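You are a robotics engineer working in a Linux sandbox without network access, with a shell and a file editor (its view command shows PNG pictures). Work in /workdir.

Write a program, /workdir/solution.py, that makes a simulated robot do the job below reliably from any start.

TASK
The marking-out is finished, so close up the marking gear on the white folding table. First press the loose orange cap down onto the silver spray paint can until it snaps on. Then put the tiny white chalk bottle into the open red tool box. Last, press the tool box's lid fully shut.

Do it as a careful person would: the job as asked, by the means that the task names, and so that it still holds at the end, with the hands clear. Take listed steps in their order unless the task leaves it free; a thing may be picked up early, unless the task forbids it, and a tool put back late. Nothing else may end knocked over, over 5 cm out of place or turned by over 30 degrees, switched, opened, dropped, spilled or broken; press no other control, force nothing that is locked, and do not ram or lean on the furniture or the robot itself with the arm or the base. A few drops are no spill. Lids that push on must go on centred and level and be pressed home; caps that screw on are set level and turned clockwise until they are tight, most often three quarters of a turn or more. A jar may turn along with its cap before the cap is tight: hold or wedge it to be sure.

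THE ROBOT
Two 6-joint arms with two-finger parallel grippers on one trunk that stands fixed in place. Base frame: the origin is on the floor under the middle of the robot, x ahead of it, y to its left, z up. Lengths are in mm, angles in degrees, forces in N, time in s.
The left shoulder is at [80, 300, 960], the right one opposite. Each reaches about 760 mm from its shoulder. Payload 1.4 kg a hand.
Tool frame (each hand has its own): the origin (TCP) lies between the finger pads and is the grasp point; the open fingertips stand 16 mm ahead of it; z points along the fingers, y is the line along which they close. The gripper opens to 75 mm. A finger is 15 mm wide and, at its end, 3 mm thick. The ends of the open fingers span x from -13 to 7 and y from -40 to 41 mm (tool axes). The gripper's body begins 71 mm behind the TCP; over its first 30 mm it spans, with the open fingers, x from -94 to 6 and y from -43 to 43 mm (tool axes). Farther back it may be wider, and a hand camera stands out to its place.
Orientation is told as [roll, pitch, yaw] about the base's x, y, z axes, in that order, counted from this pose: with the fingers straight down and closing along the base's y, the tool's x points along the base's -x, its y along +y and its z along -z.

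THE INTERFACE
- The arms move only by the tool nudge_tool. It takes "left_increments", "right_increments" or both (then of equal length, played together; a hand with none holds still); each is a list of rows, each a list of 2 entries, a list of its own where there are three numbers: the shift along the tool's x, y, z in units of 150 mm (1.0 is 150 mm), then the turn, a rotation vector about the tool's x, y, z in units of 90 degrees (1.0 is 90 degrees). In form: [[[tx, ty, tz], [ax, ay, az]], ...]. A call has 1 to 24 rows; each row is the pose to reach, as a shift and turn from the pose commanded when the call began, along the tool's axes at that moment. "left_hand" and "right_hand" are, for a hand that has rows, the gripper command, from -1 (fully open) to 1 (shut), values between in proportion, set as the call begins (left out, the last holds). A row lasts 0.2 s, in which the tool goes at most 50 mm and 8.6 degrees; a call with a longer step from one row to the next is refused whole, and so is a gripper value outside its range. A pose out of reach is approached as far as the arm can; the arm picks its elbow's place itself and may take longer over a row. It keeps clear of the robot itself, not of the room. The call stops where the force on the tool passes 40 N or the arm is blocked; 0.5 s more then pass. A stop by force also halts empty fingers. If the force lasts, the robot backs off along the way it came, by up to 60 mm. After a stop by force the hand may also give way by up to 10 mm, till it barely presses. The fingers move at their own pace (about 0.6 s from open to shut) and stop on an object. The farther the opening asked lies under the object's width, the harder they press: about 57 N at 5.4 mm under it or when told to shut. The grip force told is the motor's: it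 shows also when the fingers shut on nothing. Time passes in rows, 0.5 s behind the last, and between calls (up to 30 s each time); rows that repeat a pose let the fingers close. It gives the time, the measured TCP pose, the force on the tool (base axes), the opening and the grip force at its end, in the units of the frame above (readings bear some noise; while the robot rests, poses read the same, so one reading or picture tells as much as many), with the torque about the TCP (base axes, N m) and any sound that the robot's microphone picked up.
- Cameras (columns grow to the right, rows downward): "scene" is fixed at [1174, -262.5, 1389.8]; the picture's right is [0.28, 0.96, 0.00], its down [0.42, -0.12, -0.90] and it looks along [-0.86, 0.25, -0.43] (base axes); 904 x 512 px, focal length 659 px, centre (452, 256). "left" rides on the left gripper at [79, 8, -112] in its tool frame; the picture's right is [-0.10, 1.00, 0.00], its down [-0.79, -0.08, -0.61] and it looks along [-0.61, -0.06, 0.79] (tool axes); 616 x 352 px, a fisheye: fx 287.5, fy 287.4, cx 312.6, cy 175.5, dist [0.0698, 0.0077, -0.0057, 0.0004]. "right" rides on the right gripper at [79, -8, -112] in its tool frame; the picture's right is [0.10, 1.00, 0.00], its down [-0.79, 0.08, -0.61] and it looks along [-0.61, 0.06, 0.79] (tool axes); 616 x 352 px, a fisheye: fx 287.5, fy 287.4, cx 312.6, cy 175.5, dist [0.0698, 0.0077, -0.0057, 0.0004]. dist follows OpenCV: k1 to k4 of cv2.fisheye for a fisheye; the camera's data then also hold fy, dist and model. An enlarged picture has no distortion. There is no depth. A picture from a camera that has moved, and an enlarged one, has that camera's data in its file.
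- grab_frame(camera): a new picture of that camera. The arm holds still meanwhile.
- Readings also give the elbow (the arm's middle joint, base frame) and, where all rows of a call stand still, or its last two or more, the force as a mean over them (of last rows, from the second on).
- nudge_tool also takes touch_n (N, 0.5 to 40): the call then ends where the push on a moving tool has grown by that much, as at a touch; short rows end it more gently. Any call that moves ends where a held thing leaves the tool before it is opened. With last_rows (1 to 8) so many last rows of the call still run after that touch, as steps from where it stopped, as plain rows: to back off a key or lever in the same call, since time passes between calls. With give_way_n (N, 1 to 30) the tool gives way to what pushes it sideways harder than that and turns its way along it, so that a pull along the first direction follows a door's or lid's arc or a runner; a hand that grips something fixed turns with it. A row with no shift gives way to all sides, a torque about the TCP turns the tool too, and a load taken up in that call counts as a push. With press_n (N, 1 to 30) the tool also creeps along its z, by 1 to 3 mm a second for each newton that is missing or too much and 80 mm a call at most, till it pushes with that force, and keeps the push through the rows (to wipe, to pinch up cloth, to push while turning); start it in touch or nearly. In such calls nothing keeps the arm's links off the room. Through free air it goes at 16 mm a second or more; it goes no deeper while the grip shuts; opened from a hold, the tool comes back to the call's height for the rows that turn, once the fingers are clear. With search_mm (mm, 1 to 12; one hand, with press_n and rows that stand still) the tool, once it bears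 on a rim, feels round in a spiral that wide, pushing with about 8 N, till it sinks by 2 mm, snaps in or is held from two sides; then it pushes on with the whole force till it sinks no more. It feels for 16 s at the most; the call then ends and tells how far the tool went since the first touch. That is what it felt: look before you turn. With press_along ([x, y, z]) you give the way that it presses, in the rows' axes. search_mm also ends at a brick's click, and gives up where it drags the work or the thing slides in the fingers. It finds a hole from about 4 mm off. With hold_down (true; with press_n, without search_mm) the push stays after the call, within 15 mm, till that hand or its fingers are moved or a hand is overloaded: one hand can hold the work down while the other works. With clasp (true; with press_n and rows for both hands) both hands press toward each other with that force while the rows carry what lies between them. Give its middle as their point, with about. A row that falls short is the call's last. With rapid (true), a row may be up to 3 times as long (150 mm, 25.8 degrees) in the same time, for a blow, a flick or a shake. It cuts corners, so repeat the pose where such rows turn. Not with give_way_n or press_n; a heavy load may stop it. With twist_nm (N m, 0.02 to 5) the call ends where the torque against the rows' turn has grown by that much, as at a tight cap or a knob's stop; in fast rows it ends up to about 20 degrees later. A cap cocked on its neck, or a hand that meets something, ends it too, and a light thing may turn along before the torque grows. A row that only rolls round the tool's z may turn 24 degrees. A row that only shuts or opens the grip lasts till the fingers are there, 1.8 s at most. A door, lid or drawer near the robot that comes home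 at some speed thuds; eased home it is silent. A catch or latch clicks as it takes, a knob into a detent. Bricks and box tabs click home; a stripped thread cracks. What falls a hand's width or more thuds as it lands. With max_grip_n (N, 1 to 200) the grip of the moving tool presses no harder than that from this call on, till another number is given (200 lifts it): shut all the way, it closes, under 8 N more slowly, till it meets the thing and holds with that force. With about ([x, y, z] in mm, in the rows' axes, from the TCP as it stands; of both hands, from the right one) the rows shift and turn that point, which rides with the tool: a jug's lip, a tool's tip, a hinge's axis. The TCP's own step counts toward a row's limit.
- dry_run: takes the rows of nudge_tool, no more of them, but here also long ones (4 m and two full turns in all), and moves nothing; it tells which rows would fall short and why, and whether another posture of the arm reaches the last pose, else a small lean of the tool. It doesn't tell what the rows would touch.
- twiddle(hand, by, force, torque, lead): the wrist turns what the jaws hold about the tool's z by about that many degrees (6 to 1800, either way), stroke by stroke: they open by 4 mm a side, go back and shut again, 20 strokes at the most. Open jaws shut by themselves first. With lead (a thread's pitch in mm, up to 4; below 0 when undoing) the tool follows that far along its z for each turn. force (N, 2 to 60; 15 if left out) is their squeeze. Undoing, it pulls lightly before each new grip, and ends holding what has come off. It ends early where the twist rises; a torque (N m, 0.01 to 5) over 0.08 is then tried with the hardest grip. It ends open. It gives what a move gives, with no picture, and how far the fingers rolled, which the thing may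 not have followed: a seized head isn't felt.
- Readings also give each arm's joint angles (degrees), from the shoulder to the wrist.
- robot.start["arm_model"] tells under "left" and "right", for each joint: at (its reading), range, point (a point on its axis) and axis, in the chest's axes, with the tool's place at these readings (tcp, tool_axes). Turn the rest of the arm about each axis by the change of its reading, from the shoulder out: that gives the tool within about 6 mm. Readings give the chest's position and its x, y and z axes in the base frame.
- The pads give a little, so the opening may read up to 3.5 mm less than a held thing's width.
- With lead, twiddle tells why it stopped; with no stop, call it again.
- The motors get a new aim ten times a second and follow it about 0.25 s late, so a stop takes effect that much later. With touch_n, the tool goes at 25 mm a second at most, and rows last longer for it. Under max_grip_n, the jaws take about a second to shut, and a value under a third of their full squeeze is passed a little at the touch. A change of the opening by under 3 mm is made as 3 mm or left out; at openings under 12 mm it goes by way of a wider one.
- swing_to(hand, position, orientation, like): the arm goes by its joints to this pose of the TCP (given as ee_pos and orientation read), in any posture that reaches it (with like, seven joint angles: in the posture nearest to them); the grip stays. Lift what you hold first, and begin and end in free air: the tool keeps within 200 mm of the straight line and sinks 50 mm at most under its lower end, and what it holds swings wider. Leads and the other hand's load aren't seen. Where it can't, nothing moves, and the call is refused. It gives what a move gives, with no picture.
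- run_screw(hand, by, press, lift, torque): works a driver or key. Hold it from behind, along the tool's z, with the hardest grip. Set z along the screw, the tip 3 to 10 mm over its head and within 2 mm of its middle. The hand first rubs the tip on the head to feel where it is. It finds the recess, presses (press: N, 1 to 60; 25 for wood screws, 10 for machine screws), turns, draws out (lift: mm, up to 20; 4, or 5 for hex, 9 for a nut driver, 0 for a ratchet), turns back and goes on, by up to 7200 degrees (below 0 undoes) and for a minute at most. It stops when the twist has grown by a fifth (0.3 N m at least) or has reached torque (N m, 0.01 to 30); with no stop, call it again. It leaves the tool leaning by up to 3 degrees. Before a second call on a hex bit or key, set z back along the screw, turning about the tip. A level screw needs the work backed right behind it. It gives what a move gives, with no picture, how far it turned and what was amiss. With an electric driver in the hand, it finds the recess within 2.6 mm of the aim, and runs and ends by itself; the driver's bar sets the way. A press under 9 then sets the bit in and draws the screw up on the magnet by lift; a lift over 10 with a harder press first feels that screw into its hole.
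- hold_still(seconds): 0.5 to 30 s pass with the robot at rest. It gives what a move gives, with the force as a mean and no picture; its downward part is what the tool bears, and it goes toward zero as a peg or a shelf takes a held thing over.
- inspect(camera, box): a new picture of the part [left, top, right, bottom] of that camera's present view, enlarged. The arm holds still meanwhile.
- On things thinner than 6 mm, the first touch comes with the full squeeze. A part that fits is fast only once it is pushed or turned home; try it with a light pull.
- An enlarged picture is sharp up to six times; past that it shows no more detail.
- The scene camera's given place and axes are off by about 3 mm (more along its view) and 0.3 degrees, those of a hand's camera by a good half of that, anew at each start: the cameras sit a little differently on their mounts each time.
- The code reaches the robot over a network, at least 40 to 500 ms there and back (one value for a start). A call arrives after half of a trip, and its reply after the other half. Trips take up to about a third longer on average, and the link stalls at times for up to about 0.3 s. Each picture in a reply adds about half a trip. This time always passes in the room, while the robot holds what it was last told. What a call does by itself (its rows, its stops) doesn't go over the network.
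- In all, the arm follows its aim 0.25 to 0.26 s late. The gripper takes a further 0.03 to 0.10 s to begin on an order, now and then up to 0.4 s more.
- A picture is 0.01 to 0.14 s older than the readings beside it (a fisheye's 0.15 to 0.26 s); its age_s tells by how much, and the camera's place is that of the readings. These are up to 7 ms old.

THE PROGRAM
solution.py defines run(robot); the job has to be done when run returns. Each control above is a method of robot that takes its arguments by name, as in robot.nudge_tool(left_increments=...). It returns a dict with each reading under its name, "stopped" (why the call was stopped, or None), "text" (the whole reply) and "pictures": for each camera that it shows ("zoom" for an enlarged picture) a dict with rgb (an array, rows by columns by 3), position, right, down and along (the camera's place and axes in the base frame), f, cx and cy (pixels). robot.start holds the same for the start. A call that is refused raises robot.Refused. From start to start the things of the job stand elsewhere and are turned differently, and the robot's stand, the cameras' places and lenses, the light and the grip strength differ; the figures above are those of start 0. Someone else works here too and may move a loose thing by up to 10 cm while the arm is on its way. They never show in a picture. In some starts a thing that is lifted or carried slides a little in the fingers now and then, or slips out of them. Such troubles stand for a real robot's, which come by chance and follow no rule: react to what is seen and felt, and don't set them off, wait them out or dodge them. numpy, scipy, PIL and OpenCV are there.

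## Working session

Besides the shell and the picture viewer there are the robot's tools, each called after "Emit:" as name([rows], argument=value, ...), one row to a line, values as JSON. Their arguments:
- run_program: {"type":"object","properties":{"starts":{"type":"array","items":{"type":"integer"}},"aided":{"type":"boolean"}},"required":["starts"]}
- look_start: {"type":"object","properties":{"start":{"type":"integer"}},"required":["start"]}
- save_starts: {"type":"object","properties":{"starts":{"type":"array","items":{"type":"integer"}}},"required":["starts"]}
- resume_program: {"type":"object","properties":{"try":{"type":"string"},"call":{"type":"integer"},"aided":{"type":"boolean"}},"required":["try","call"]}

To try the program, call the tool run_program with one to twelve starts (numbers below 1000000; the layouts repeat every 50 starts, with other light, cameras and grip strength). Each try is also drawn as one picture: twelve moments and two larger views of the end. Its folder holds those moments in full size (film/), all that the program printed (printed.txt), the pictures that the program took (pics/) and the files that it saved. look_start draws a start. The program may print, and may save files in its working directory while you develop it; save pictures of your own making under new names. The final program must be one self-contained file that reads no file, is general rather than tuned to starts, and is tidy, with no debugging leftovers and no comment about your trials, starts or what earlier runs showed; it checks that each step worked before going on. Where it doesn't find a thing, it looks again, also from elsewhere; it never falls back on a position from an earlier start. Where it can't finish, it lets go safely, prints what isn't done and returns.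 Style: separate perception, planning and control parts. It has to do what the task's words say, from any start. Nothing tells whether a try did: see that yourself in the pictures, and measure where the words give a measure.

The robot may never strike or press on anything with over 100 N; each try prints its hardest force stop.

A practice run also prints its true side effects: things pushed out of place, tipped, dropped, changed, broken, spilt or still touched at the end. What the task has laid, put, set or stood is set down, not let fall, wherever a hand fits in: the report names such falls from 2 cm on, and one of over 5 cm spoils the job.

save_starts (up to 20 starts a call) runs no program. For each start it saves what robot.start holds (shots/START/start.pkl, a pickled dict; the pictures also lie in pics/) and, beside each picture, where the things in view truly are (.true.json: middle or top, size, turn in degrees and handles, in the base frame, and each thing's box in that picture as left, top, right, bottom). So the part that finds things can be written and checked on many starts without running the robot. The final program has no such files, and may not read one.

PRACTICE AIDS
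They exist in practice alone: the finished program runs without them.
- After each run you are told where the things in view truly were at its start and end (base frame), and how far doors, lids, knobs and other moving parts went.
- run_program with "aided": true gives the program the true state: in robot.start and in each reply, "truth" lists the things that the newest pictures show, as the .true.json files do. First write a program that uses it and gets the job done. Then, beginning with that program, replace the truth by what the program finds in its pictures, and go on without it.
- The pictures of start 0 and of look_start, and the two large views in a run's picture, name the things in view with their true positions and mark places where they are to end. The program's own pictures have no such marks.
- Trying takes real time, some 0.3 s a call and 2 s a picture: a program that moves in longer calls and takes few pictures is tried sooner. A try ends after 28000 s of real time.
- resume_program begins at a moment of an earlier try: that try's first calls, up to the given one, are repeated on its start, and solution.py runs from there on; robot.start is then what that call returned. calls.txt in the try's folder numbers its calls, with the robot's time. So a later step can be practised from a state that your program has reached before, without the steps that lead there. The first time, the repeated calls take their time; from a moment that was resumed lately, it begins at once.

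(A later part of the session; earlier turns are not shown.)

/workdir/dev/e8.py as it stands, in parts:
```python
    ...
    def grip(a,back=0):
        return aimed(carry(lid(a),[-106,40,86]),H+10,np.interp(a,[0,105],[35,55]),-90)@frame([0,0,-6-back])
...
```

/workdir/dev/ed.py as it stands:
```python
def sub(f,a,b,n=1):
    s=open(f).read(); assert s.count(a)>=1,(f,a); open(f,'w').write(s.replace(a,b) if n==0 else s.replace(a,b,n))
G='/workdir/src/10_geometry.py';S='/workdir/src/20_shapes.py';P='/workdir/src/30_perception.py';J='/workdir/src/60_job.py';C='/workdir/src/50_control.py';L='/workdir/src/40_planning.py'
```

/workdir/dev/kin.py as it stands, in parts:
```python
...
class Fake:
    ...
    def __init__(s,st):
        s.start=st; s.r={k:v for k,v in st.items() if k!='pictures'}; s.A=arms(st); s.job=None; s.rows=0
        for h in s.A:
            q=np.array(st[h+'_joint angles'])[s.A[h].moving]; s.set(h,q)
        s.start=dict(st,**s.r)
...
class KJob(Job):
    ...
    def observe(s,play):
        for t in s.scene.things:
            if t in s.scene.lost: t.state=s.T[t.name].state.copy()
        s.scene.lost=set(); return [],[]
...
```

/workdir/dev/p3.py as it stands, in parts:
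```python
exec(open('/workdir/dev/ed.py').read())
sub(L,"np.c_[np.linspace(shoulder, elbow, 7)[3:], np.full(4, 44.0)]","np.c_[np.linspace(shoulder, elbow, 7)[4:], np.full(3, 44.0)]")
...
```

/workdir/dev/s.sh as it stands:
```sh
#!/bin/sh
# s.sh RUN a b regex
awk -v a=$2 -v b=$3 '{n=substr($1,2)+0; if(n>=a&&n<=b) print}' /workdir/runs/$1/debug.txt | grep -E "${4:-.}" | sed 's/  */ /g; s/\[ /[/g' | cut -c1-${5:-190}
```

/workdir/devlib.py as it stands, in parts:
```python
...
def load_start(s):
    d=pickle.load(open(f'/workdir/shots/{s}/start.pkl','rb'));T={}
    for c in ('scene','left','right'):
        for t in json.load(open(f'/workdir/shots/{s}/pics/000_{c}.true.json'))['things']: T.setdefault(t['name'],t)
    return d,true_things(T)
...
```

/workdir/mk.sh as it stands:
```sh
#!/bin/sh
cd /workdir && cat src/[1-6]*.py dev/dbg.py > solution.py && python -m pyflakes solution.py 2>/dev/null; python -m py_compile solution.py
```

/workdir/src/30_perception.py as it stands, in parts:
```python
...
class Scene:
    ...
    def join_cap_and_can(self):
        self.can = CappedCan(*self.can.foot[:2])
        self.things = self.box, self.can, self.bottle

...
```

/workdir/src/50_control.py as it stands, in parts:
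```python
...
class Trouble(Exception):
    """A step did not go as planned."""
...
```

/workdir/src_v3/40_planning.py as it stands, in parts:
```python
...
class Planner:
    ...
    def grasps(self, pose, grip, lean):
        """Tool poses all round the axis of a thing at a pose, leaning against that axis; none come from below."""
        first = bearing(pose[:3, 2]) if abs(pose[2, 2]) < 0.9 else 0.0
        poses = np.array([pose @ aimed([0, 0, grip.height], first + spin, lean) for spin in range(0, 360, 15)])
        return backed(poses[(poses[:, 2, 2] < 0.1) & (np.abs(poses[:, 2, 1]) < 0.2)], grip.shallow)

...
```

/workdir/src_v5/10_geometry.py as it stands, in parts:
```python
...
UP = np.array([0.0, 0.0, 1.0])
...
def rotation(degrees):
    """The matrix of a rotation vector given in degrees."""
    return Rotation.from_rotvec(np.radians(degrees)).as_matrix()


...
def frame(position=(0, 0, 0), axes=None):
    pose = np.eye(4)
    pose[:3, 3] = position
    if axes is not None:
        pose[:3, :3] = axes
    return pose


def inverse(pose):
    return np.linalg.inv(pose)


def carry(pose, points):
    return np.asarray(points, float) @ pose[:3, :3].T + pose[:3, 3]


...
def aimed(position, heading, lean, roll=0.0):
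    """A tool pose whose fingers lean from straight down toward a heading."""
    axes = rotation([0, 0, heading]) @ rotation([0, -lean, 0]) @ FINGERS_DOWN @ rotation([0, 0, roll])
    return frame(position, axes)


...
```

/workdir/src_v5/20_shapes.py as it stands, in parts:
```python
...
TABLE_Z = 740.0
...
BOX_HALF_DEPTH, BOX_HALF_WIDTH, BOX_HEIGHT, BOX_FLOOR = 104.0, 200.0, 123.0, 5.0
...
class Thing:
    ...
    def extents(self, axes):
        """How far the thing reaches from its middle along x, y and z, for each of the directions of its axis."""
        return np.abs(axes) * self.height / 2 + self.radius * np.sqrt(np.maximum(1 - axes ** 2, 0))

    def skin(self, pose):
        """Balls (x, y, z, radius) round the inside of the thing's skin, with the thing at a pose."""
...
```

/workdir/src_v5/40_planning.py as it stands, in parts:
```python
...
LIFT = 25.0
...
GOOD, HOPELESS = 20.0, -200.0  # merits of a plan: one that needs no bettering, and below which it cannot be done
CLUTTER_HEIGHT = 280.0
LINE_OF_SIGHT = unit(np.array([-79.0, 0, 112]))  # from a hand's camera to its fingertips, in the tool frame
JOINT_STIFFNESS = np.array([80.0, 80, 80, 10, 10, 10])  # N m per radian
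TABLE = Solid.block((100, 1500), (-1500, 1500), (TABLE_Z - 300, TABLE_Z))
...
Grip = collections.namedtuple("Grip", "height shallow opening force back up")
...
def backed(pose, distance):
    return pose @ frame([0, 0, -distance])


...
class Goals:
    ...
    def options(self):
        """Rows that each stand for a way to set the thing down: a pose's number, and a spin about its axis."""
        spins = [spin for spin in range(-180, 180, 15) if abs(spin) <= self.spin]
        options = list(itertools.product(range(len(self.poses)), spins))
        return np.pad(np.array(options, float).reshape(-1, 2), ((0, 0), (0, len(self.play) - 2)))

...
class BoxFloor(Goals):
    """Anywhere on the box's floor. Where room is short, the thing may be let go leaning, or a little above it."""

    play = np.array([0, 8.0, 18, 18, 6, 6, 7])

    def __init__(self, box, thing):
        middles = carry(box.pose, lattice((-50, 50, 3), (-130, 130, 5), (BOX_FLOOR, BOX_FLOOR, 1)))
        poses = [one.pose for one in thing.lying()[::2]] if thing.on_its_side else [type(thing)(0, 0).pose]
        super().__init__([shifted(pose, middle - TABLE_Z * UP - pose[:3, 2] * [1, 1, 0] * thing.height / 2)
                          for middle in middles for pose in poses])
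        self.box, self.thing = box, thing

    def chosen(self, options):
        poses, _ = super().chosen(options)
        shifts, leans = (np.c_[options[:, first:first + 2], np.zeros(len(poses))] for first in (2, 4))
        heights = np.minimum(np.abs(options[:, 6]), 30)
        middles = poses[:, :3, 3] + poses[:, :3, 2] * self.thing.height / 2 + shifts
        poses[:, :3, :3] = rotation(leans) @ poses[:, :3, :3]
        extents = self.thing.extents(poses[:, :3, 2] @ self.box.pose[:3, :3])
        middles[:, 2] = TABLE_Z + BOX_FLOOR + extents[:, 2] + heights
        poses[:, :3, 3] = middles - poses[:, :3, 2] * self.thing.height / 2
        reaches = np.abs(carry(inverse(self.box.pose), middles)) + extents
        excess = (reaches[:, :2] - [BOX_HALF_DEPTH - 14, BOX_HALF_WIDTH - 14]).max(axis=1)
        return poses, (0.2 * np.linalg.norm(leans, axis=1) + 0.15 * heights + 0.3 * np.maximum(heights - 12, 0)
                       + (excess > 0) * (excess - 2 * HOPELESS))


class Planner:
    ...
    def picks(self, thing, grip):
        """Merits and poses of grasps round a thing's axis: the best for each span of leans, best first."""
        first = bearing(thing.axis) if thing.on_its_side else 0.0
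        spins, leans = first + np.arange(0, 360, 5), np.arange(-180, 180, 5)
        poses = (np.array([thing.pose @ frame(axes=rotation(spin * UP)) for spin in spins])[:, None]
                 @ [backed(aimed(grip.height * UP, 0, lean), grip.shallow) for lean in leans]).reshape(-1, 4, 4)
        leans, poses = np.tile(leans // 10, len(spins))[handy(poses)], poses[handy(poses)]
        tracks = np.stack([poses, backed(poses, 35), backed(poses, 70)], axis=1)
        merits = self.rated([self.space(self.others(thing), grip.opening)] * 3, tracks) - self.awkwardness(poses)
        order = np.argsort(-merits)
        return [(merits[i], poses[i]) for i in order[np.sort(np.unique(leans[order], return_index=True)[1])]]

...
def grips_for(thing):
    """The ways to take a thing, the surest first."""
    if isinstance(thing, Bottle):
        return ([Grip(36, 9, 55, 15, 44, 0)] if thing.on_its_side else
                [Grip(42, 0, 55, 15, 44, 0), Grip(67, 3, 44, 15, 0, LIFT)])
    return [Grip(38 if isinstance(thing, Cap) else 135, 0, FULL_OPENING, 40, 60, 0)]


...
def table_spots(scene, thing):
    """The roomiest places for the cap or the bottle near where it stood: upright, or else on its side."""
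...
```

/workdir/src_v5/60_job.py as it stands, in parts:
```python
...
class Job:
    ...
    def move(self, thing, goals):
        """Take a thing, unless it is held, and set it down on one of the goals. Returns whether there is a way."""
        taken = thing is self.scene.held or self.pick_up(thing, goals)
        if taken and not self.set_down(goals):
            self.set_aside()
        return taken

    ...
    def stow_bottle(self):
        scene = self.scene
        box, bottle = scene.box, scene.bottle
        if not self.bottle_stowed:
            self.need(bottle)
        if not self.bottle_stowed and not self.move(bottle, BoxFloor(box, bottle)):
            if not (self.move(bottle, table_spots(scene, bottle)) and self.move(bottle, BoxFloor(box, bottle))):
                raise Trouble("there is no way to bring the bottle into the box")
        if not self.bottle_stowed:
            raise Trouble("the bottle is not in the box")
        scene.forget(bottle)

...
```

```bash
cd /workdir && cat runs/030_start52/printed.txt | head -20; dev/s.sh 030_start52 0 500 "plan|place|grip|EVENT|lid " 170 | tail -70
```

```text
shut_lid: the right hand was stopped: stopped in row 13 (right hand): the held thing left the tool; the commanded pose is now the measured one
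return_can: the left hand is held up by something
return_can: the right hand is held up by something
return_can: the left hand is held up by something
return_can: the left hand is held up by something
return_can: the right hand is held up by something
return_can: the right hand is held up by something
Stopped: it went wrong too often. Not done: leave the can in its place.
[141 97s] plan right [-200.0] Grip(height=42, shallow=0, opening=55, force=15, back=44, up=0) None
[141 98s] plan left [14.9] Grip(height=67, shallow=3, opening=44, force=15, back=0, up=25.0) [394.6 -141. 808.3] z[0.91, 0.0, -0.42]
[141 99s] plan right [9.9] Grip(height=67, shallow=3, opening=44, force=15, back=0, up=25.0) [394.6 -141. 808.3] z[0.91, 0.0, -0.42]
[143 100s] grip left_hand -0.17 44.0 0.0 [262.2, 325.3, 1063.7]
[162 107s] grip left_hand 1.0 21.7 5.5 [384.7, -148.9, 812.3]
[166 110s] place 20.0 [[0.2 1. 0.2 546.2]
[194 131s] grip left_hand -0.17 43.7 0.0 [549.3, 14.7, 837.6]
[198 133s] plan left [-773.8] [426.2 87.9 1018.5] z[-0.86, -0.12, -0.5][585.7 90.8 986.6] z[-0.99, -0.13, -0.05][722.1 96.6 868.5] z[-0.97, -0.03, -0.26]
[198 133s] plan right [-828.4] [437.7 -305.9 1018.5] z[-0.86, 0.07, -0.5][597.2 -299.5 986.6] z[-1.0, 0.08, -0.05][733.6 -297.3 868.5] z[-0.97, -0.03, -0.26]
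[198 133s] plan left [19.4] [369.9 -108.1 949.3] z[0.94, -0.31, -0.16][568.6 -102.3 947.5] z[0.68, -0.32, -0.66][541.3 -89.4 973.7] z[0.68, -0.32, -0.66]
[198 134s] plan right [24.4] [371. -150.8 950.7] z[0.94, 0.03, -0.34][571.6 -144.9 949.3] z[0.45, 0.01, -0.89][553.5 -145.5 985. ] z[0.45, 0.01, -0.89]
[201 135s] grip right_hand -0.2 45.0 0.0 [253.7, -316.6, 1071.4]
[212 137s] grip right_hand 1.0 20.1 10.4 [360.4, -137.5, 951.4]
[216 138s] lid [588.3 -104.6 182.9 92.4]
[217 139s] EVENT click stopped in row 13 (right hand): the held thing left the tool; the commanded pose is now the measured one
[218 139s] grip right_hand -0.2 45.6 0.2 [473.4, -141.8, 1002.7]
[222 140s] lid [595.9 -103.6 184.2 -0.3]
[228 143s] lid [596.6 -103.6 184.3 -0.3]
[228 144s] plan left [31.6] [574.6 39.6 936.6] z[0.58, -0.4, -0.71]
[228 144s] plan right [31.4] [633.7 -233.1 936.6] z[0.67, 0.24, -0.71]
[231 144s] grip left_hand 1.0 0.0 0.1 [196.9, 226.8, 1006.3]
[236 145s] lid [596.2 -103.2 184.1 -0.3]
[249 147s] lid [596.2 -102.8 184.1 -0.3]
[249 148s] plan left [38.3] Grip(height=135, shallow=0, opening=75.0, force=40, back=60, up=0) [320.5 122.2 875. ] z[0.35, -0.24, -0.91]
[249 149s] plan right [37.9] Grip(height=135, shallow=0, opening=75.0, force=40, back=60, up=0) [320.5 122.2 875. ] z[0.21, 0.37, -0.91]
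[250 149s] grip left_hand -1.0 75.0 0.1 [564.7, 39.3, 971.9]
[255 150s] lid [595.9 -102.6 184.1 -0.3]
[259 152s] lid [596.1 -102.9 184.1 -0.4]
[265 154s] lid [596. -102.4 184. -0.4]
[270 156s] lid [594. -101.9 183.9 -0.4]
[276 167s] lid [596.2 -103.7 184.1 -0.4]
[276 170s] plan left [35.7] Grip(height=135, shallow=0, opening=75.0, force=40, back=60, up=0) [338.9 112.5 875. ] z[0.42, 0.0, -0.91]
[276 171s] plan right [38.0] Grip(height=135, shallow=0, opening=75.0, force=40, back=60, up=0) [338.9 112.5 875. ] z[0.24, 0.35, -0.91]
[279 171s] grip right_hand -1.0 75.0 0.2 [268.6, -218.9, 1005.3]
[284 172s] lid [598.7 -104. 183.9 -0.5]
[289 174s] lid [601.8 -104.3 184.2 -0.2]
[295 176s] lid [602.2 -104.6 183.9 -0.1]
[301 178s] lid [600.3 -106.6 184.1 -0.3]
[308 180s] lid [606.9 -102.4 184.1 -0.3]
[308 181s] plan left [35.8] Grip(height=135, shallow=0, opening=75.0, force=40, back=60, up=0) [325.6 119.6 875. ] z[0.42, -0.04, -0.91]
[308 181s] plan right [35.1] Grip(height=135, shallow=0, opening=75.0, force=40, back=60, up=0) [325.6 119.6 875. ] z[0.0, 0.42, -0.91]
[311 182s] grip left_hand -1.0 75.0 0.1 [199.2, 319.4, 1000.7]
[316 183s] lid [600.6 -106. 184. -0.2]
[321 185s] lid [600.2 -105.4 184.1 -0.2]
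[329 187s] lid [600.1 -105.2 184. -0.3]
[335 190s] lid [598.7 -104.6 184. -0.3]
[342 198s] lid [601.6 -104.9 183.9 -0.3]
[342 201s] plan left [35.6] Grip(height=135, shallow=0, opening=75.0, force=40, back=60, up=0) [352.7 101.3 875. ] z[0.11, -0.41, -0.91]
[342 202s] plan right [35.1] Grip(height=135, shallow=0, opening=75.0, force=40, back=60, up=0) [352.7 101.3 875. ] z[0.04, 0.42, -0.91]
[344 202s] grip left_hand -1.0 75.0 0.1 [196.4, 227.0, 1004.6]
[348 203s] lid [602.3 -106. 184.2 -0.3]
[353 205s] lid [602.7 -106.2 183.9 -0.2]
[361 208s] lid [605.4 -105.9 183.8 -0.1]
[366 210s] lid [601.5 -107.8 184.1 0. ]
[373 213s] lid [604.6 -108. 183.9 -0. ]
[373 214s] plan left [34.2] Grip(height=135, shallow=0, opening=75.0, force=40, back=60, up=0) [340.3 109. 875. ] z[0.38, 0.18, -0.91]
[373 215s] plan right [35.2] Grip(height=135, shallow=0, opening=75.0, force=40, back=60, up=0) [340.3 109. 875. ] z[0.0, 0.42, -0.91]
[375 215s] grip right_hand -1.0 75.0 0.1 [193.5, -134.4, 1005.2]
[380 216s] lid [607.4 -106.6 184.1 0. ]
[385 217s] lid [603.8 -107.2 184.1 -0. ]
[391 219s] lid [603. -106.8 184.1 -0.1]
[397 221s] lid [602.6 -109.6 184. -0.2]
[404 224s] lid [609.7 -104.7 183.9 -0.1]
[404 226s] plan left [34.3] Grip(height=135, shallow=0, opening=75.0, force=40, back=60, up=0) [333.9 111.4 875. ] z[0.38, 0.18, -0.91]
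[404 226s] plan right [34.9] Grip(height=135, shallow=0, opening=75.0, force=40, back=60, up=0) [333.9 111.4 875. ] z[0.4, 0.14, -0.91]
[406 227s] grip right_hand -1.0 75.0 0.0 [264.2, -211.5, 1010.8]
[410 228s] lid [603. -107.6 184.1 -0.1]
[415 230s] lid [603.3 -107.5 184.1 -0.2]
[420 232s] lid [604.6 -107.5 184.1 -0.4]
[426 235s] lid [601.4 -108. 184.2 -0.5]
```

View /workdir/runs/030_start52/film.png

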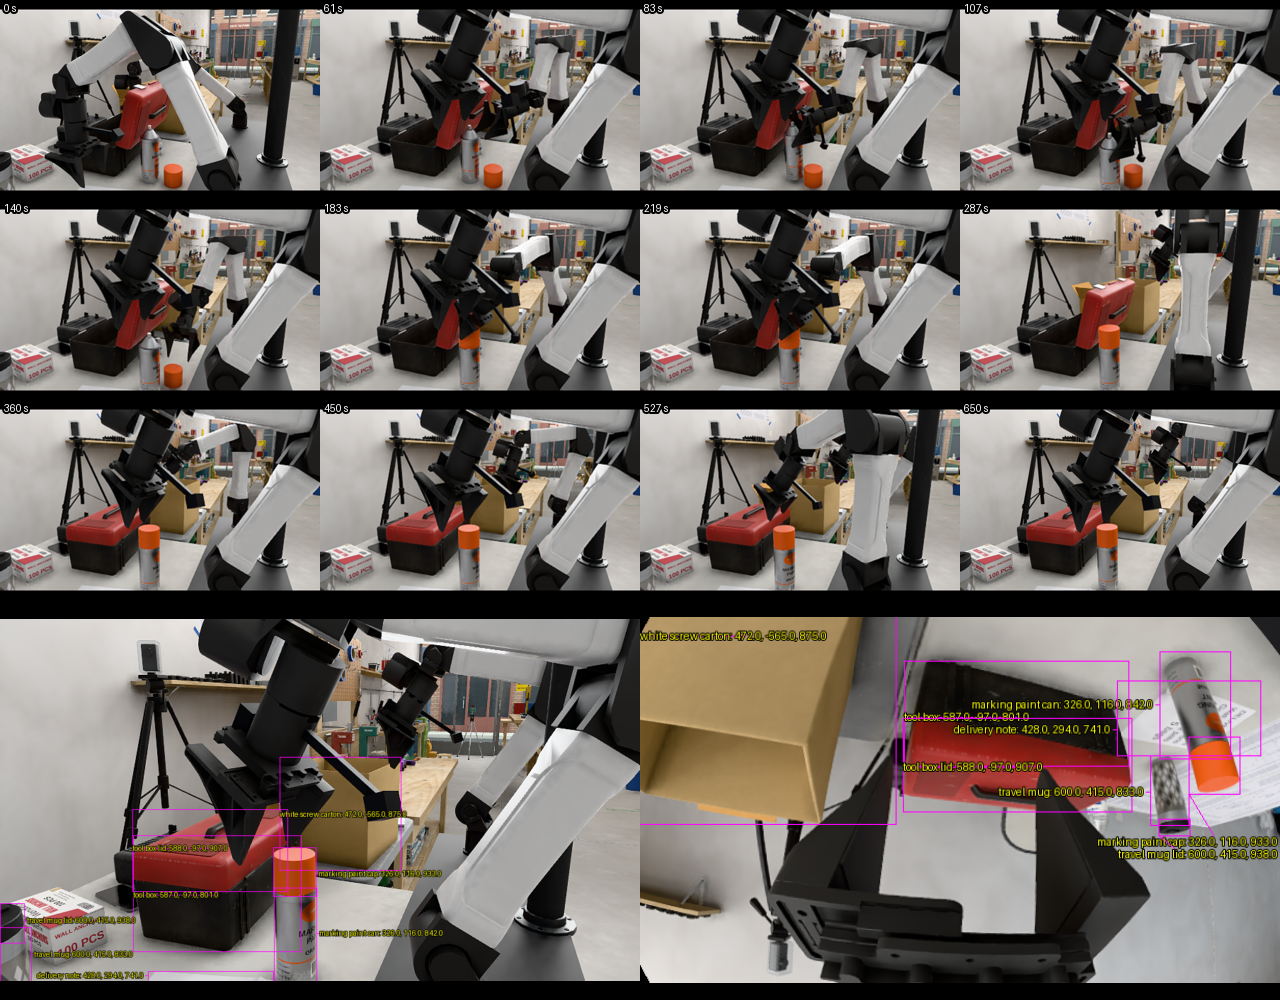

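```bash
cd /workdir && python - <<'E'
exec(open('/workdir/dev/ed.py').read())
sub(L,'''        spins, leans = first + np.arange(0, 360, 5), np.arange(-180, 180, 5)
        poses = (np.array([thing.pose @ frame(axes=rotation(spin * UP)) for spin in spins])[:, None]
                 @ [backed(aimed(grip.height * UP, 0, lean), grip.shallow) for lean in leans]).reshape(-1, 4, 4)
''','''        grasps = {lean: backed(aimed(grip.height * UP, 0, lean), grip.shallow) for lean in range(-180, 180, 5)}
        leans = np.array([lean for lean, grasp in grasps.items() if thing.skin(inverse(grasp))[:, 2].min() > -JAW_DEPTH])
        spins = np.array([thing.pose @ frame(axes=rotation((first + spin) * UP)) for spin in range(0, 360, 5)])
        poses = (spins[:, None] @ [grasps[lean] for lean in leans]).reshape(-1, 4, 4)
''')
sub(L,'''CLUTTER_HEIGHT = 280.0
''','''CLUTTER_HEIGHT = 280.0
JAW_DEPTH = 55.0  # how far behind the tool's origin a thing may reach without meeting the palm
''')
sub(L,"Grip(38 if isinstance(thing, Cap) else 135,","Grip(38 if isinstance(thing, Cap) else 145,")
sub(L,'''    def __init__(self, box, thing):
        middles''','''    def __init__(self, box, thing, most_fall):
        middles''')
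sub(L,"self.box, self.thing = box, thing","self.box, self.thing, self.most_fall = box, thing, most_fall")
sub(L,'''        heights = np.minimum(np.abs(options[:, 6]), 30)
''','')
sub(L,'''        middles[:, 2] = TABLE_Z + BOX_FLOOR + extents[:, 2] + heights
''','''        heights = np.clip(self.most_fall + self.thing.radius - extents[:, 2], 0, np.abs(options[:, 6]))
        middles[:, 2] = TABLE_Z + BOX_FLOOR + extents[:, 2] + heights
''')
sub(L,'''"""Anywhere on the box's floor. Where room is short, the thing may be let go leaning, or a little above it."""''',
'''"""Anywhere on the box's floor. Where room is short, the thing may be let go leaning, or a little above it.

    Even if it topples, its middle then sinks by the most fall only.
    """''')
sub(J,'''        if not self.bottle_stowed and not self.move(bottle, BoxFloor(box, bottle)):
            if not (self.move(bottle, table_spots(scene, bottle)) and self.move(bottle, BoxFloor(box, bottle))):
                raise Trouble("there is no way to bring the bottle into the box")
''','''        if not self.bottle_stowed and not self.move(bottle, BoxFloor(box, bottle, 30)):
            self.move(bottle, table_spots(scene, bottle))
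            if not any(self.move(bottle, BoxFloor(box, bottle, most_fall)) for most_fall in (30, 44)):
                raise Trouble("there is no way to bring the bottle into the box")
''')
E
cat dev/kin.py dev/rev3.py; dev/s.sh 030_start9 0 500 "plan|place|grip|EVENT" 170 | tail -40
```

```text
"""Kinematic dry run of the whole job with true things (no pictures)."""
import sys; sys.path.insert(0,'/workdir')
import devlib
from devlib import *
class Fake:
    class Refused(Exception): pass
    def __init__(s,st):
        s.start=st; s.r={k:v for k,v in st.items() if k!='pictures'}; s.A=arms(st); s.job=None; s.rows=0
        for h in s.A:
            q=np.array(st[h+'_joint angles'])[s.A[h].moving]; s.set(h,q)
        s.start=dict(st,**s.r)
    def set(s,h,q):
        P=s.A[h].poses(q)[0]; j=np.zeros(7); j[s.A[h].moving]=q
        s.r.update({h+'_joint angles':j,h+'_ee_pos':P[:3,3],h+'_orientation':Rotation.from_matrix(P[:3,:3]@FINGERS_DOWN).as_euler('xyz',degrees=True)})
    def nudge_tool(s,**a):
        h='left' if 'left_increments' in a else 'right'; hand=s.job.hands[h=='right']; text=''
        A=copy.copy(s.A[h]); A.limits=A.limits+[-6.5,6.5]
        q=np.array(s.r[h+'_joint angles'])[A.moving]
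        for t,r in a[h+'_increments']:
            q,ok=A.solve(hand.command@frame(np.array(t)*150,rotation(np.array(r)*90)),q); q=q[0]; s.rows+=1
            if ok[0]>0: text='out of reach'; break
        if hand.load: q=q-A.give(q,A.poses(q)[:,:3,3],hand.load*UP)[0]
        s.set(h,q)
        if h+'_hand' in a:
            w=(1-a[h+'_hand'])*37.5
            if w==0: w={40:66,15:33,2.5:5,8.0:17}.get(a['max_grip_n'],0)
            s.r[h+'_grip_width']=w
        return dict(s.r,stopped=None,text=text)
class KJob(Job):
    def look(s,*a): 
        if s.carrier: s.scene.held.put(s.carrier.pose@s.carrier.grasp)
        if s.carrier and s.jitter and s.scene.held not in s.jit:
            s.jit.add(s.scene.held); s.carrier.grasp=s.carrier.grasp@frame(s.rng.normal(0,1.5,3),rotation(s.rng.normal(0,2,3)))
    def observe(s,play):
        for t in s.scene.things:
            if t in s.scene.lost: t.state=s.T[t.name].state.copy()
        s.scene.lost=set(); return [],[]
    def learn(s,v): pass
    def find_box(s): s.scene.box.state=s.T['tool box'].state.copy(); s.scene.lost.discard(s.scene.box)
    def travel(s,hand,goal):
        t=time.process_time(); r=s.link.robot.rows
        try: Job.travel(s,hand,goal)
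        finally: s.times.append((round(time.process_time()-t,1),s.link.robot.rows-r,hand.side[0],goal[:3,3].round().astype(int).tolist()))
def press(self,pose,lever,sound,least,most):
    self.follow([pose]); self.link.sounds+=sound; return True
Hand.press=press
def one(n,jitter=True,change=None,verbose=False):
    st,T=load_start(n%50); rb=Fake(st); job=KJob(rb); rb.job=job; job.T=T; job.times=[]; job.jitter=jitter; job.jit=set(); job.rng=np.random.default_rng(n)
    if change: change(T,job.rng)
    plans=[]
    devlib.DBG=lambda tag,*a: plans.append(f"{a[0][0]}{max(a[1]):.0f}"+(f"/h{a[2][0].height}" if isinstance(a[2][0],Grip) else '')) if tag=='plan' else plans.append(f"P{a[0]:.0f}"+('' if a[1] is None else f"(z{a[1][2,3]-740:.0f},t{np.degrees(np.arccos(min(a[1][2,2],1))):.0f})")) if tag=='place' else None
    t=time.process_time(); out=[]
    devlib.print=lambda *a: out.append(' '.join(a))
    devlib.Job=lambda r: job
    try: devlib.run(rb)
    finally: devlib.Job=Job
    print(n,f"{time.process_time()-t:.0f}s rows {rb.rows}",' '.join(plans)[:330],[x for x in job.times if x[0]>3 or verbose],*dict.fromkeys(out),flush=True)
    return job
if __name__=='__main__':
    for n in map(int,sys.argv[1:]): one(n)
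import sys; sys.path.insert(0,'/workdir'); sys.path.insert(0,'/workdir/dev')
from kin import *
def ch(T,rng):
    T['tool box'].state[:3]+=rng.uniform(-1,1,3)*[10,10,5]
    T['bottle'].state[:2]+=rng.uniform(-1,1,2)*10
for n in map(int,sys.argv[1:]): one(n,change=ch)
[9 34s] plan left [30.1] Grip(height=135, shallow=0, opening=75.0, force=40, back=60, up=0) [453.7 4.7 875. ] z[0.94, -0.08, -0.34]
[9 34s] plan right [28.7] Grip(height=135, shallow=0, opening=75.0, force=40, back=60, up=0) [453.7 4.7 875. ] z[0.94, 0.0, -0.34]
[11 34s] grip left_hand -1.0 75.0 0.0 [193.7, 240.2, 1013.9]
[25 38s] grip left_hand 1.0 64.8 36.6 [454.6, 15.3, 869.6]
[29 40s] place 30.7 [[1. 0. 0. 418.6]
[46 46s] grip left_hand -1.0 74.6 0.0 [414.2, 30.6, 869.9]
[56 53s] plan left [30.3] Grip(height=38, shallow=0, opening=75.0, force=40, back=60, up=0) [370.4 89.4 778. ] z[0.32, -0.69, -0.64]
[56 53s] plan right [15.7] Grip(height=38, shallow=0, opening=75.0, force=40, back=60, up=0) [370.4 89.4 778. ] z[0.64, -0.3, -0.71]
[58 53s] grip left_hand -1.0 74.6 0.1 [200.3, 241.9, 1000.1]
[70 58s] grip left_hand 1.0 66.4 36.1 [362.7, 97.7, 777.2]
[74 60s] place 29.7 [[0.9 -0.5 -0. 414. ]
[94 66s] EVENT snap None
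[96 66s] grip left_hand -1.0 75.0 0.1 [407.5, 33.3, 940.3]
[100 71s] plan left [-200.0] Grip(height=42, shallow=0, opening=55, force=15, back=44, up=0) None
[100 74s] plan right [-200.0] Grip(height=42, shallow=0, opening=55, force=15, back=44, up=0) None
[100 79s] plan left [-200.0] Grip(height=67, shallow=3, opening=44, force=15, back=0, up=25.0) None
[100 84s] plan right [7.0] Grip(height=67, shallow=3, opening=44, force=15, back=0, up=25.0) [406.4 -72. 809.1] z[0.41, 0.58, -0.71]
[103 84s] grip right_hand -0.17 44.0 0.1 [253.4, -309.2, 1056.9]
[116 87s] grip right_hand 1.0 21.0 13.5 [400.2, -62.3, 803.2]
[120 90s] place 7.3 [[1. -0.2 0. 622. ]
[145 105s] grip right_hand -0.17 43.8 0.1 [615.4, -153.4, 827.0]
[149 107s] plan left [-882.0] [514.1 -230.5 1018.5] z[-0.99, 0.11, -0.1][672.6 -247.3 986.6] z[-0.99, 0.11, -0.05][808.5 -261.8 868.5] z[-0.96, 0.1, -0.26]
[149 107s] plan right [-885.2] [555.7 161.3 1018.5] z[-0.99, 0.11, -0.1][714.3 144.5 986.6] z[-0.99, 0.11, -0.05][850.1 130. 868.5] z[-0.96, 0.1, -0.26]
[149 107s] plan left [-257.3] [469. -70.6 950.6] z[0.91, 0.25, -0.32][669.5 -91.9 949.4] z[0.32, 0.31, -0.89][656.6 -104.2 985.2] z[0.32, 0.31, -0.89]
[149 108s] plan right [15.5] [468.7 -70.5 949.3] z[0.96, 0.24, -0.16][667.3 -91.6 948.3] z[0.59, 0.28, -0.76][643.8 -102.9 978.6] z[0.59, 0.28, -0.76]
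[150 108s] grip right_hand -0.2 43.8 0.1 [613.1, -153.1, 840.3]
[162 120s] grip right_hand 1.0 21.8 11.2 [466.5, -61.2, 934.5]
[168 122s] EVENT click stopped in row 5 (right hand): the held thing left the tool; the commanded pose is now the measured one
[169 122s] grip right_hand -0.2 44.6 0.0 [664.0, -74.9, 952.0]
[181 125s] plan left [22.4] [693.1 98.5 935.1] z[0.73, -0.36, -0.57]
[181 125s] plan right [26.5] [663.4 -187.8 935.1] z[0.76, 0.3, -0.57]
[183 125s] grip right_hand 1.0 0.0 0.1 [259.1, -226.2, 1006.2]
[196 128s] EVENT None stopped in row 3 (right hand): the arm was blocked (hand on something outside); the commanded pose is now the measured one
[201 132s] plan left [38.3] Grip(height=135, shallow=0, opening=75.0, force=40, back=60, up=0) [412.8 22.7 875. ] z[0.35, -0.24, -0.91]
[201 133s] plan right [37.8] Grip(height=135, shallow=0, opening=75.0, force=40, back=60, up=0) [412.8 22.7 875. ] z[0.3, 0.3, -0.91]
[204 133s] grip left_hand -1.0 75.0 0.0 [260.3, 334.0, 1057.7]
```

```bash
cd /workdir && export OMP_NUM_THREADS=1 OPENBLAS_NUM_THREADS=1; (timeout 550 python dev/rev3.py 2 52 102 152 > /tmp/a.txt 2>&1 & timeout 550 python dev/rev3.py 9 59 109 159 > /tmp/b.txt 2>&1; wait); cat /tmp/a.txt /tmp/b.txt | cut -c1-520
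```

```text
2 44s rows 541 l16/h145 r-200/h145 P22(z0,t0) l24/h38 r-200/h38 P29(z166,t0) l-200/h42 r-200/h42 l13/h67 r-200/h67 P19(z9,t2) l-743 r-805 l21 r25 l32 r33 l30/h145 r33/h145 P34(z0,t0) [(11.5, 61, 'l', [576, -69, 843]), (3.7, 26, 'l', [260, 325, 1065])]
52 37s rows 580 l15/h145 r18/h145 P9(z0,t0) l17/h38 r26/h38 P22(z166,t0) l-200/h42 r-200/h42 l13/h67 r-200/h67 P15(z15,t7) l-786 r-810 l19 r25 l32 r33 l29/h145 r33/h145 P33(z0,t0) [(10.2, 42, 'l', [320, -110, 832]), (8.1, 61, 'l', [612, -57, 845])]
102 63s rows 256 l16/h145 r14/h145 P8(z0,t0) l30/h38 r21/h38 P27(z166,t0) l-200/h42 r-200/h42 l-200/h67 r-200/h67 l-200/h42 r-200/h42 l-200/h67 r-200/h67 l-200/h42 r-200/h42 l-200/h67 r-200/h67 l-200/h42 r-200/h42 l-200/h67 r-200/h67 l-200/h42 r-200/h42 l-200/h67 r-200/h67 l-200/h42 r-200/h42 l-200/h67 r-200/h67 l-200/h42 r-200/h42 l-200/h67 r-2 [] stow_bottle: there is no way to bring the bottle into the box Stopped: it went wrong too often. Not done: put the chalk bottle into the tool box; press the lid shut; lea
152 40s rows 673 l17/h145 r16/h145 P18(z0,t0) l16/h38 r27/h38 P27(z166,t0) l-200/h42 r-200/h42 l-200/h67 r-200/h67 l-200/h42 r-200/h42 l12/h67 r12/h67 P22(z0,t0) l-200/h42 r20/h42 P20(z15,t9) l-819 r-758 l20 r24 l32 r34 l29/h145 r33/h145 P33(z0,t0) [(10.1, 42, 'l', [325, -127, 832])]
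9 40s rows 440 l30/h145 r29/h145 P31(z0,t0) l30/h38 r18/h38 P28(z166,t0) l-200/h42 r-200/h42 l-200/h67 r7/h67 P6(z15,t1) l-887 r-882 l-256 r16 l25 r29 [(4.5, 49, 'r', [413, -73, 957])]
59 27s rows 450 l29/h145 r26/h145 P31(z0,t0) l30/h38 r28/h38 P29(z166,t0) l-200/h42 r-200/h42 l-200/h67 r16/h67 P16(z15,t4) l-888 r-854 l16 r-265 l25 r30 []
109 41s rows 476 l28/h145 r27/h145 P29(z0,t0) l30/h38 r14/h38 P29(z166,t0) l-200/h42 r-200/h42 l-200/h67 r-200/h67 l26/h42 r33/h42 P33(z0,t0) l-200/h42 r-200/h42 l-200/h67 r-1/h67 P6(z15,t8) l-886 r-882 l-256 r16 l26 r29 []
159 30s rows 445 l30/h145 r28/h145 P32(z0,t0) l30/h38 r18/h38 P30(z166,t0) l-200/h42 r-200/h42 l-200/h67 r12/h67 P10(z15,t7) l-887 r-872 l-256 r12 l25 r30 [(8.8, 43, 'r', [411, -56, 957])]
```

```bash
cd /workdir && export OMP_NUM_THREADS=1; python - <<'E'
from devlib import *
np.set_printoptions(precision=0,suppress=True,linewidth=200)
for n in range(30):
    st,T=load_start(n)
    b=T['tool box']; h=b.state[2]%360
    P=frame(b.foot,rotation([0,0,(h+90)%180-90]))
    print(n,b.state[:3],*[f"{k} {carry(inverse(P),T[k].foot)[:2]+[104,0]}" for k in ('bottle','can','cap') if k in T])
E
```

```text
0 [580. -40.   0.] bottle [-205.   25.] can [-67. 139.] cap [-166.  140.]
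1 [530.  60.   0.] bottle [-233.  -43.] can [-74. 171.] cap [-166.  140.]
2 [568. -98. 181.] bottle [-73. -39.] can [-116.  158.] cap [-201.  153.]
3 [530. -40.   0.] bottle [-131.   -9.] can [-47. 119.] cap [-166.  140.]
4 [580. -40.   0.] bottle [ -37. -105.] can [-55. 130.] cap [-166.  140.]
5 [530.  10.   0.] bottle [-156.  -54.] can [-66. 120.] cap [-166.  140.]
6 [530. -40.   0.] bottle [-68.  -4.] can [-59. 119.] cap [-166.  140.]
7 [596. -33.   1.] bottle [-218.    4.] can [-133.  121.] cap [-230.  139.]
8 [580.  10.   0.] bottle [-100. -149.] can [-77.  14.] cap [-166.  140.]
9 [666. -36. 173.] bottle [-160.  -57.] can [-124.   23.] cap [-216.   98.]
10 [530. -90.   0.] bottle [-95. -65.] can [-60. 175.] cap [-166.  140.]
11 [580.  10.   0.] bottle [-106.  -89.] can [-71.  65.] cap [-166.  140.]
12 [530. -40.   0.] bottle [-95.  62.] can [-59. 146.] cap [-166.  140.]
13 [530.  10.   0.] bottle [-155.  -63.] can [-53.  81.] cap [-166.  140.]
14 [580. -90.   0.] bottle [-43.  36.] can [-70. 138.] cap [-166.  140.]
15 [530. -90.   0.] bottle [-57.  64.] can [-66. 160.] cap [-166.  140.]
16 [ 618. -107.   -1.] bottle [-238.  -48.] can [-67.  74.] cap [-207.  152.]
17 [597. -96.   5.] bottle [-80. -90.] can [-175.  270.] cap [-169.  170.]
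18 [ 605. -105.    5.] bottle [-128.  -43.] can [-61.  80.] cap [-176.  180.]
19 [580.  10.   0.] bottle [-225.  -61.] can [-59. 177.] cap [-166.  140.]
20 [552. -85.  -1.] bottle [-99.  33.] can [-88. 130.] cap [-190.  130.]
21 [596. -87.   7.] bottle [-206.  -14.] can [-102.   53.] cap [-163.  171.]
22 [530. -40.   0.] bottle [-35.  17.] can [-74. 114.] cap [-166.  140.]
23 [530. -40.   0.] bottle [-64. -67.] can [-66. 144.] cap [-166.  140.]
24 [530. -40.   0.] bottle [-61. -33.] can [-66. 104.] cap [-166.  140.]
25 [ 630. -140.    0.] bottle [-71.  19.] can [-148.   54.] cap [-166.  140.]
26 [580. -90.   0.] bottle [-230.   36.] can [-63.  80.] cap [-166.  140.]
27 [534.  -9.   0.] bottle [-58.  72.] can [-61. 157.] cap [-170.  159.]
28 [580. -40.   0.] bottle [-95. -68.] can [-68. 138.] cap [-166.  140.]
29 [598. -76.  -2.] bottle [-137.   29.] can [-99. 113.] cap [-188.  116.]
```

```bash
cd /workdir && export OMP_NUM_THREADS=1; cat > dev/x6.py <<'E'
import sys; sys.path.insert(0,'/workdir'); sys.path.insert(0,'/workdir/dev')
from kin import *
np.set_printoptions(precision=2,suppress=True,linewidth=200)
for n,bx in ((2,568),(2,555),(2,600),(9,666)):
  for d in (40,52,64):
    st,T=load_start(n); rb=Fake(st); job=KJob(rb); rb.job=job; job.T=T
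    T['tool box'].state[0]=bx; T['tool box'].state[2]=180
    T['bottle'].state[:2]=[bx-104-d,T['tool box'].state[1]-39]
    T['can'].state[:2]=[bx-240,T['tool box'].state[1]+215]
    job.observe(0); job.scene.join_cap_and_can()
    out=[]
    for g in (Grip(42,0,55,15,44,0),Grip(67,3,44,15,0,25),Grip(67,10,36,15,0,25),Grip(40,10,48,15,0,25)):
        out.append(' '.join(f"{max([m for m,_ in p.picks(job.scene.bottle,g)]):.0f}" for p in job.planners.values()))
    print(n,bx,d,out,flush=True)
E
python dev/x6.py
```

```text
2 568 40 ['-238 -237', '-233 -232', '-230 -229', '-235 -235']
2 568 52 ['-233 -231', '-227 -226', '8 5', '-225 -224']
2 568 64 ['-227 -226', '13 12', '14 5', '13 11']
2 555 40 ['-238 -237', '-233 -234', '-230 -231', '-235 -235']
2 555 52 ['-233 -231', '-227 -226', '-215 -213', '-225 -224']
2 555 64 ['-227 -226', '-218 -217', '-216 -217', '-224 -223']
2 600 40 ['-238 -237', '-233 -231', '-230 -228', '-236 -235']
2 600 52 ['-233 -231', '-227 -225', '10 10', '-225 -224']
2 600 64 ['-227 -226', '13 13', '16 15', '13 13']
9 666 40 ['-238 -237', '-232 -231', '-229 -229', '-236 -235']
9 666 52 ['-232 -231', '-226 -225', '12 14', '-225 -224']
9 666 64 ['-227 -226', '14 15', '19 20', '14 15']
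```

```bash
cd /workdir && python - <<'E'
exec(open('/workdir/dev/ed.py').read())
sub(L,"[Grip(42, 0, 55, 15, 44, 0), Grip(67, 3, 44, 15, 0, LIFT)])","[Grip(42, 0, 55, 15, 44, 0), Grip(67, 3, 44, 15, 0, LIFT), Grip(67, 10, 36, 15, 0, LIFT)])")
E
./mk.sh
```

```text
(no output)
```

Emit:
run_program(starts=[102,59], aided=true)

```text
start 102: the program ran to its end; ended at 402 s after 257 calls; force stops 0; side effects: none; picture: runs/031_start102/film.png
truly, at the start (base frame, mm): marking paint can middle [345.0, 56.0, 842.0], turned -84.0 degrees; chalk bottle middle [392.0, -140.0, 777.0], turned -44.0 degrees; tool box middle [568.0, -98.0, 801.0], turned 91.0 degrees; tool box lid middle [393.0, -101.0, 957.0], turned to 105.0 degrees (shut 0.0, open 105.0); delivery note middle [420.0, 290.0, 740.0], its own corners [[346.0, 131.0, 740.0], [552.0, 175.0, 740.0], [494.0, 449.0, 740.0], [288.0, 405.0, 740.0]], 100% lying open; travel mug lid middle [600.0, 415.0, 938.0], turned 0.0 degrees; travel mug middle [600.0, 415.0, 833.0], turned 0.0 degrees; marking paint cap middle [260.0, 50.0, 768.0], turned 0.0 degrees; site radio volume dial middle [814.0, -267.0, 838.0], turned to 0.0 degrees (shut 0.0, open 120.0); white screw carton middle [472.0, -565.0, 875.0], turned -4.0 degrees; site radio middle [850.0, -197.0, 782.0], turned 0.0 degrees; folding plan table middle [578.0, 617.0, 370.0], turned 0.0 degrees; site radio tuning dial middle [886.0, -267.0, 838.0], turned to 0.0 degrees (shut 0.0, open 180.0); mobile phone middle [830.0, -20.0, 744.0], turned 75.0 degrees; orange carton back flap middle [744.0, -540.0, 918.0], turned to 118.0 degrees (shut 0.0, open 200.0); screw box middle [530.0, -630.0, 775.0], turned -4.0 degrees
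truly, at the end (base frame, mm): marking paint can middle [336.0, 76.0, 842.0], turned -75.0 degrees; tool box middle [580.0, -96.0, 801.0], turned 93.0 degrees; tool box lid middle [581.0, -96.0, 907.0], turned to -0.0 degrees (shut 0.0, open 105.0); marking paint cap middle [336.0, 76.0, 933.0], turned -82.0 degrees; delivery note middle [420.0, 291.0, 740.0], its own corners [[354.0, 129.0, 740.0], [557.0, 183.0, 740.0], [485.0, 453.0, 740.0], [282.0, 400.0, 740.0]], 100% lying open; travel mug lid middle [600.0, 415.0, 938.0], turned 0.0 degrees; screw box middle [412.0, -510.0, 775.0], turned -4.0 degrees; white screw carton middle [472.0, -565.0, 875.0], turned -4.0 degrees; travel mug middle [600.0, 415.0, 833.0], turned 0.0 degrees; screw box middle [412.0, -630.0, 775.0], turned -4.0 degrees
truly, parts that move: tool box lid turns from 0 (shut) to 105 (open) degrees: 105 at the start, -0 to 105 on the way, -0 at the end; site radio volume dial turns from 0 (shut) to 120 (open) degrees: 0 at the start, 0 to 0 on the way, 0 at the end; site radio tuning dial turns from 0 (shut) to 180 (open) degrees: 0 at the start, 0 to 0 on the way, 0 at the end; orange carton back flap turns from 0 (shut) to 200 (open) degrees: 118 at the start, 118 to 118 on the way, 118 at the end

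start 59: the program ran to its end; ended at 673 s after 372 calls; force stops 0; side effects: none; picture: runs/031_start59/film.png
truly, at the start (base frame, mm): marking paint can middle [443.0, 15.0, 842.0], turned -1.0 degrees; chalk bottle middle [397.0, -60.0, 777.0], turned -163.0 degrees; tool box middle [666.0, -36.0, 801.0], turned 83.0 degrees; tool box lid middle [492.0, -16.0, 957.0], turned to 105.0 degrees (shut 0.0, open 105.0); delivery note middle [520.0, 340.0, 740.0], its own corners [[446.0, 181.0, 740.0], [652.0, 225.0, 740.0], [594.0, 499.0, 740.0], [388.0, 455.0, 740.0]], 100% lying open; marking paint cap middle [360.0, 100.0, 768.0], turned 0.0 degrees; white screw carton middle [572.0, -515.0, 875.0], turned -4.0 degrees; travel mug lid middle [700.0, 465.0, 938.0], turned 0.0 degrees; travel mug middle [700.0, 465.0, 833.0], turned 0.0 degrees
truly, at the end (base frame, mm): marking paint can middle [405.0, 32.0, 842.0], turned -2.0 degrees; tool box middle [676.0, -33.0, 801.0], turned 83.0 degrees; tool box lid middle [677.0, -33.0, 907.0], turned to -0.0 degrees (shut 0.0, open 105.0); marking paint cap middle [405.0, 32.0, 935.0], turned 46.0 degrees; delivery note middle [520.0, 340.0, 740.0], its own corners [[446.0, 181.0, 740.0], [652.0, 225.0, 740.0], [594.0, 499.0, 740.0], [388.0, 455.0, 740.0]], 100% lying open; white screw carton middle [572.0, -515.0, 875.0], turned -4.0 degrees
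truly, parts that move: tool box lid turns from 0 (shut) to 105 (open) degrees: 105 at the start, -0 to 105 on the way, -0 at the end; site radio volume dial turns from 0 (shut) to 120 (open) degrees: 0 at the start, 0 to 0 on the way, 0 at the end; site radio tuning dial turns from 0 (shut) to 180 (open) degrees: 0 at the start, 0 to 0 on the way, 0 at the end; orange carton back flap turns from 0 (shut) to 200 (open) degrees: 118 at the start, 118 to 118 on the way, 118 at the end
cap_can: the cap did not snap on
shut_lid: the right hand was stopped: stopped in row 4 (right hand): the held thing left the tool; the commanded pose is now the measured one
```

```bash
cd /workdir && dev/s.sh 031_start59 55 240 "plan|place|grip|EVENT|press|relative" 150 | cut -c1-150 | head -130
```

```text
[56 48s] plan left [30.2] Grip(height=38, shallow=0, opening=75.0, force=40, back=60, up=0) [364.7 95.8 778. ] z[0.26, -0.72, -0.64]
[56 49s] plan right [12.0] Grip(height=38, shallow=0, opening=75.0, force=40, back=60, up=0) [364.7 95.8 778. ] z[0.64, -0.3, -0.71]
[58 49s] grip left_hand -1.0 75.0 0.0 [198.7, 236.4, 998.1]
[74 54s] grip left_hand 1.0 66.5 36.3 [358.3, 102.4, 777.6]
[78 57s] relative err [0.8 3.8 -0.9] true off [-47. 73. -54.]
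[78 57s] place 30.7 [[0.7 -0.7 0. 409.1]
[83 61s] relative err [-0.1 -0.1 0.2] true off [1. -5. 146.]
[90 64s] relative err [0.4 0.4 0.5] true off [0. 1. 117.]
[95 66s] relative err [0.3 0.4 0.6] true off [1. 1. 98.]
[98 66s] press 2.0 [-1.8 1.9 -0.5] 
[99 66s] press 5.0 [-2. 1.9 -1.3] 
[100 66s] press 8.0 [-2. 0.7 -1.8] 
[101 66s] press 11.0 [-0.7 0.8 -2.8] 
[102 66s] press 14.0 [-1.6 1.1 -4.2] 
[103 66s] press 17.0 [-1.9 1.2 -5.2] 
[104 66s] EVENT None stopped in row 2 (left hand): the arm was blocked; the commanded pose is now the measured one
[113 70s] relative err [0.2 0.8 -0.1] true off [-1. -2. 121.]
[120 74s] relative err [-0.2 -0. 0.4] true off [0. -2. 117.]
[128 77s] relative err [0.8 0.3 0.8] true off [0. 0. 96.]
[133 78s] press 2.0 [-2.7 1.6 -1. ] 
[134 78s] press 5.0 [-1.3 2.1 -1.9] 
[135 78s] press 8.0 [-1.3 0.7 -2.6] 
[136 78s] press 11.0 [-2.5 0.6 -3.9] 
[137 78s] press 14.0 [-1.9 2.1 -4.7] 
[138 78s] EVENT None stopped in row 2 (left hand): the arm was blocked; the commanded pose is now the measured one
[147 80s] relative err [0.5 0.2 0.2] true off [1. -1. 122.]
[155 82s] relative err [0.8 -0.1 0.5] true off [0. 0. 116.]
[163 85s] relative err [0.7 -0.3 0.1] true off [0. 0. 95.]
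[167 85s] press 2.0 [-2.2 1.5 -0.7] 
[168 85s] press 5.0 [-1.8 0.1 -1.6] 
[169 85s] press 8.0 [-1.1 1.1 -2.3] 
[170 85s] press 11.0 [-2.6 1. -4. ] 
[171 85s] press 14.0 [-1.8 1.7 -4.5] 
[172 85s] press 17.0 [-2.2 1.9 -7.6] 
[173 85s] EVENT None stopped in row 2 (left hand): the arm was blocked; the commanded pose is now the measured one
[181 87s] relative err [-0.1 0.2 0.1] true off [0. 1. 118.]
[189 89s] relative err [0.8 0.4 0.2] true off [0. 0. 118.]
[197 91s] relative err [0.8 0.3 0.2] true off [-2. 1. 94.]
[200 91s] grip left_hand -1.0 75.0 0.0 [400.2, 37.1, 935.6]
[212 96s] plan left [29.7] [407.2 37.9 980. ] z[0.19, -0.8, -0.57]
[212 96s] plan right [33.5] [404.2 23.8 981.5] z[0.52, 0.48, -0.71]
[215 96s] grip right_hand 1.0 0.0 0.0 [274.8, -141.7, 1004.0]
[224 99s] EVENT snap None
[224 99s] press 2.0 [-2. -1.4 -1.2] snap
[229 105s] plan left [-200.0] Grip(height=42, shallow=0, opening=55, force=15, back=44, up=0) None
[229 109s] plan right [-200.0] Grip(height=42, shallow=0, opening=55, force=15, back=44, up=0) None
[229 113s] plan left [-200.0] Grip(height=67, shallow=3, opening=44, force=15, back=0, up=25.0) None
[229 117s] plan right [-200.0] Grip(height=67, shallow=3, opening=44, force=15, back=0, up=25.0) None
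[229 121s] plan left [-200.0] Grip(height=67, shallow=10, opening=36, force=15, back=0, up=25.0) None
[229 126s] plan right [-200.0] Grip(height=67, shallow=10, opening=36, force=15, back=0, up=25.0) None
[229 127s] plan left [25.9] Grip(height=42, shallow=0, opening=55, force=15, back=44, up=0) [401.2 -63.3 782. ] z[0.74, 0.35, -0.57]
[229 127s] plan right [32.7] Grip(height=42, shallow=0, opening=55, force=15, back=44, up=0) [401.2 -63.3 782. ] z[0.44, 0.63, -0.64]
[230 127s] grip right_hand -0.47 55.4 0.0 [404.3, 18.5, 1003.0]
```

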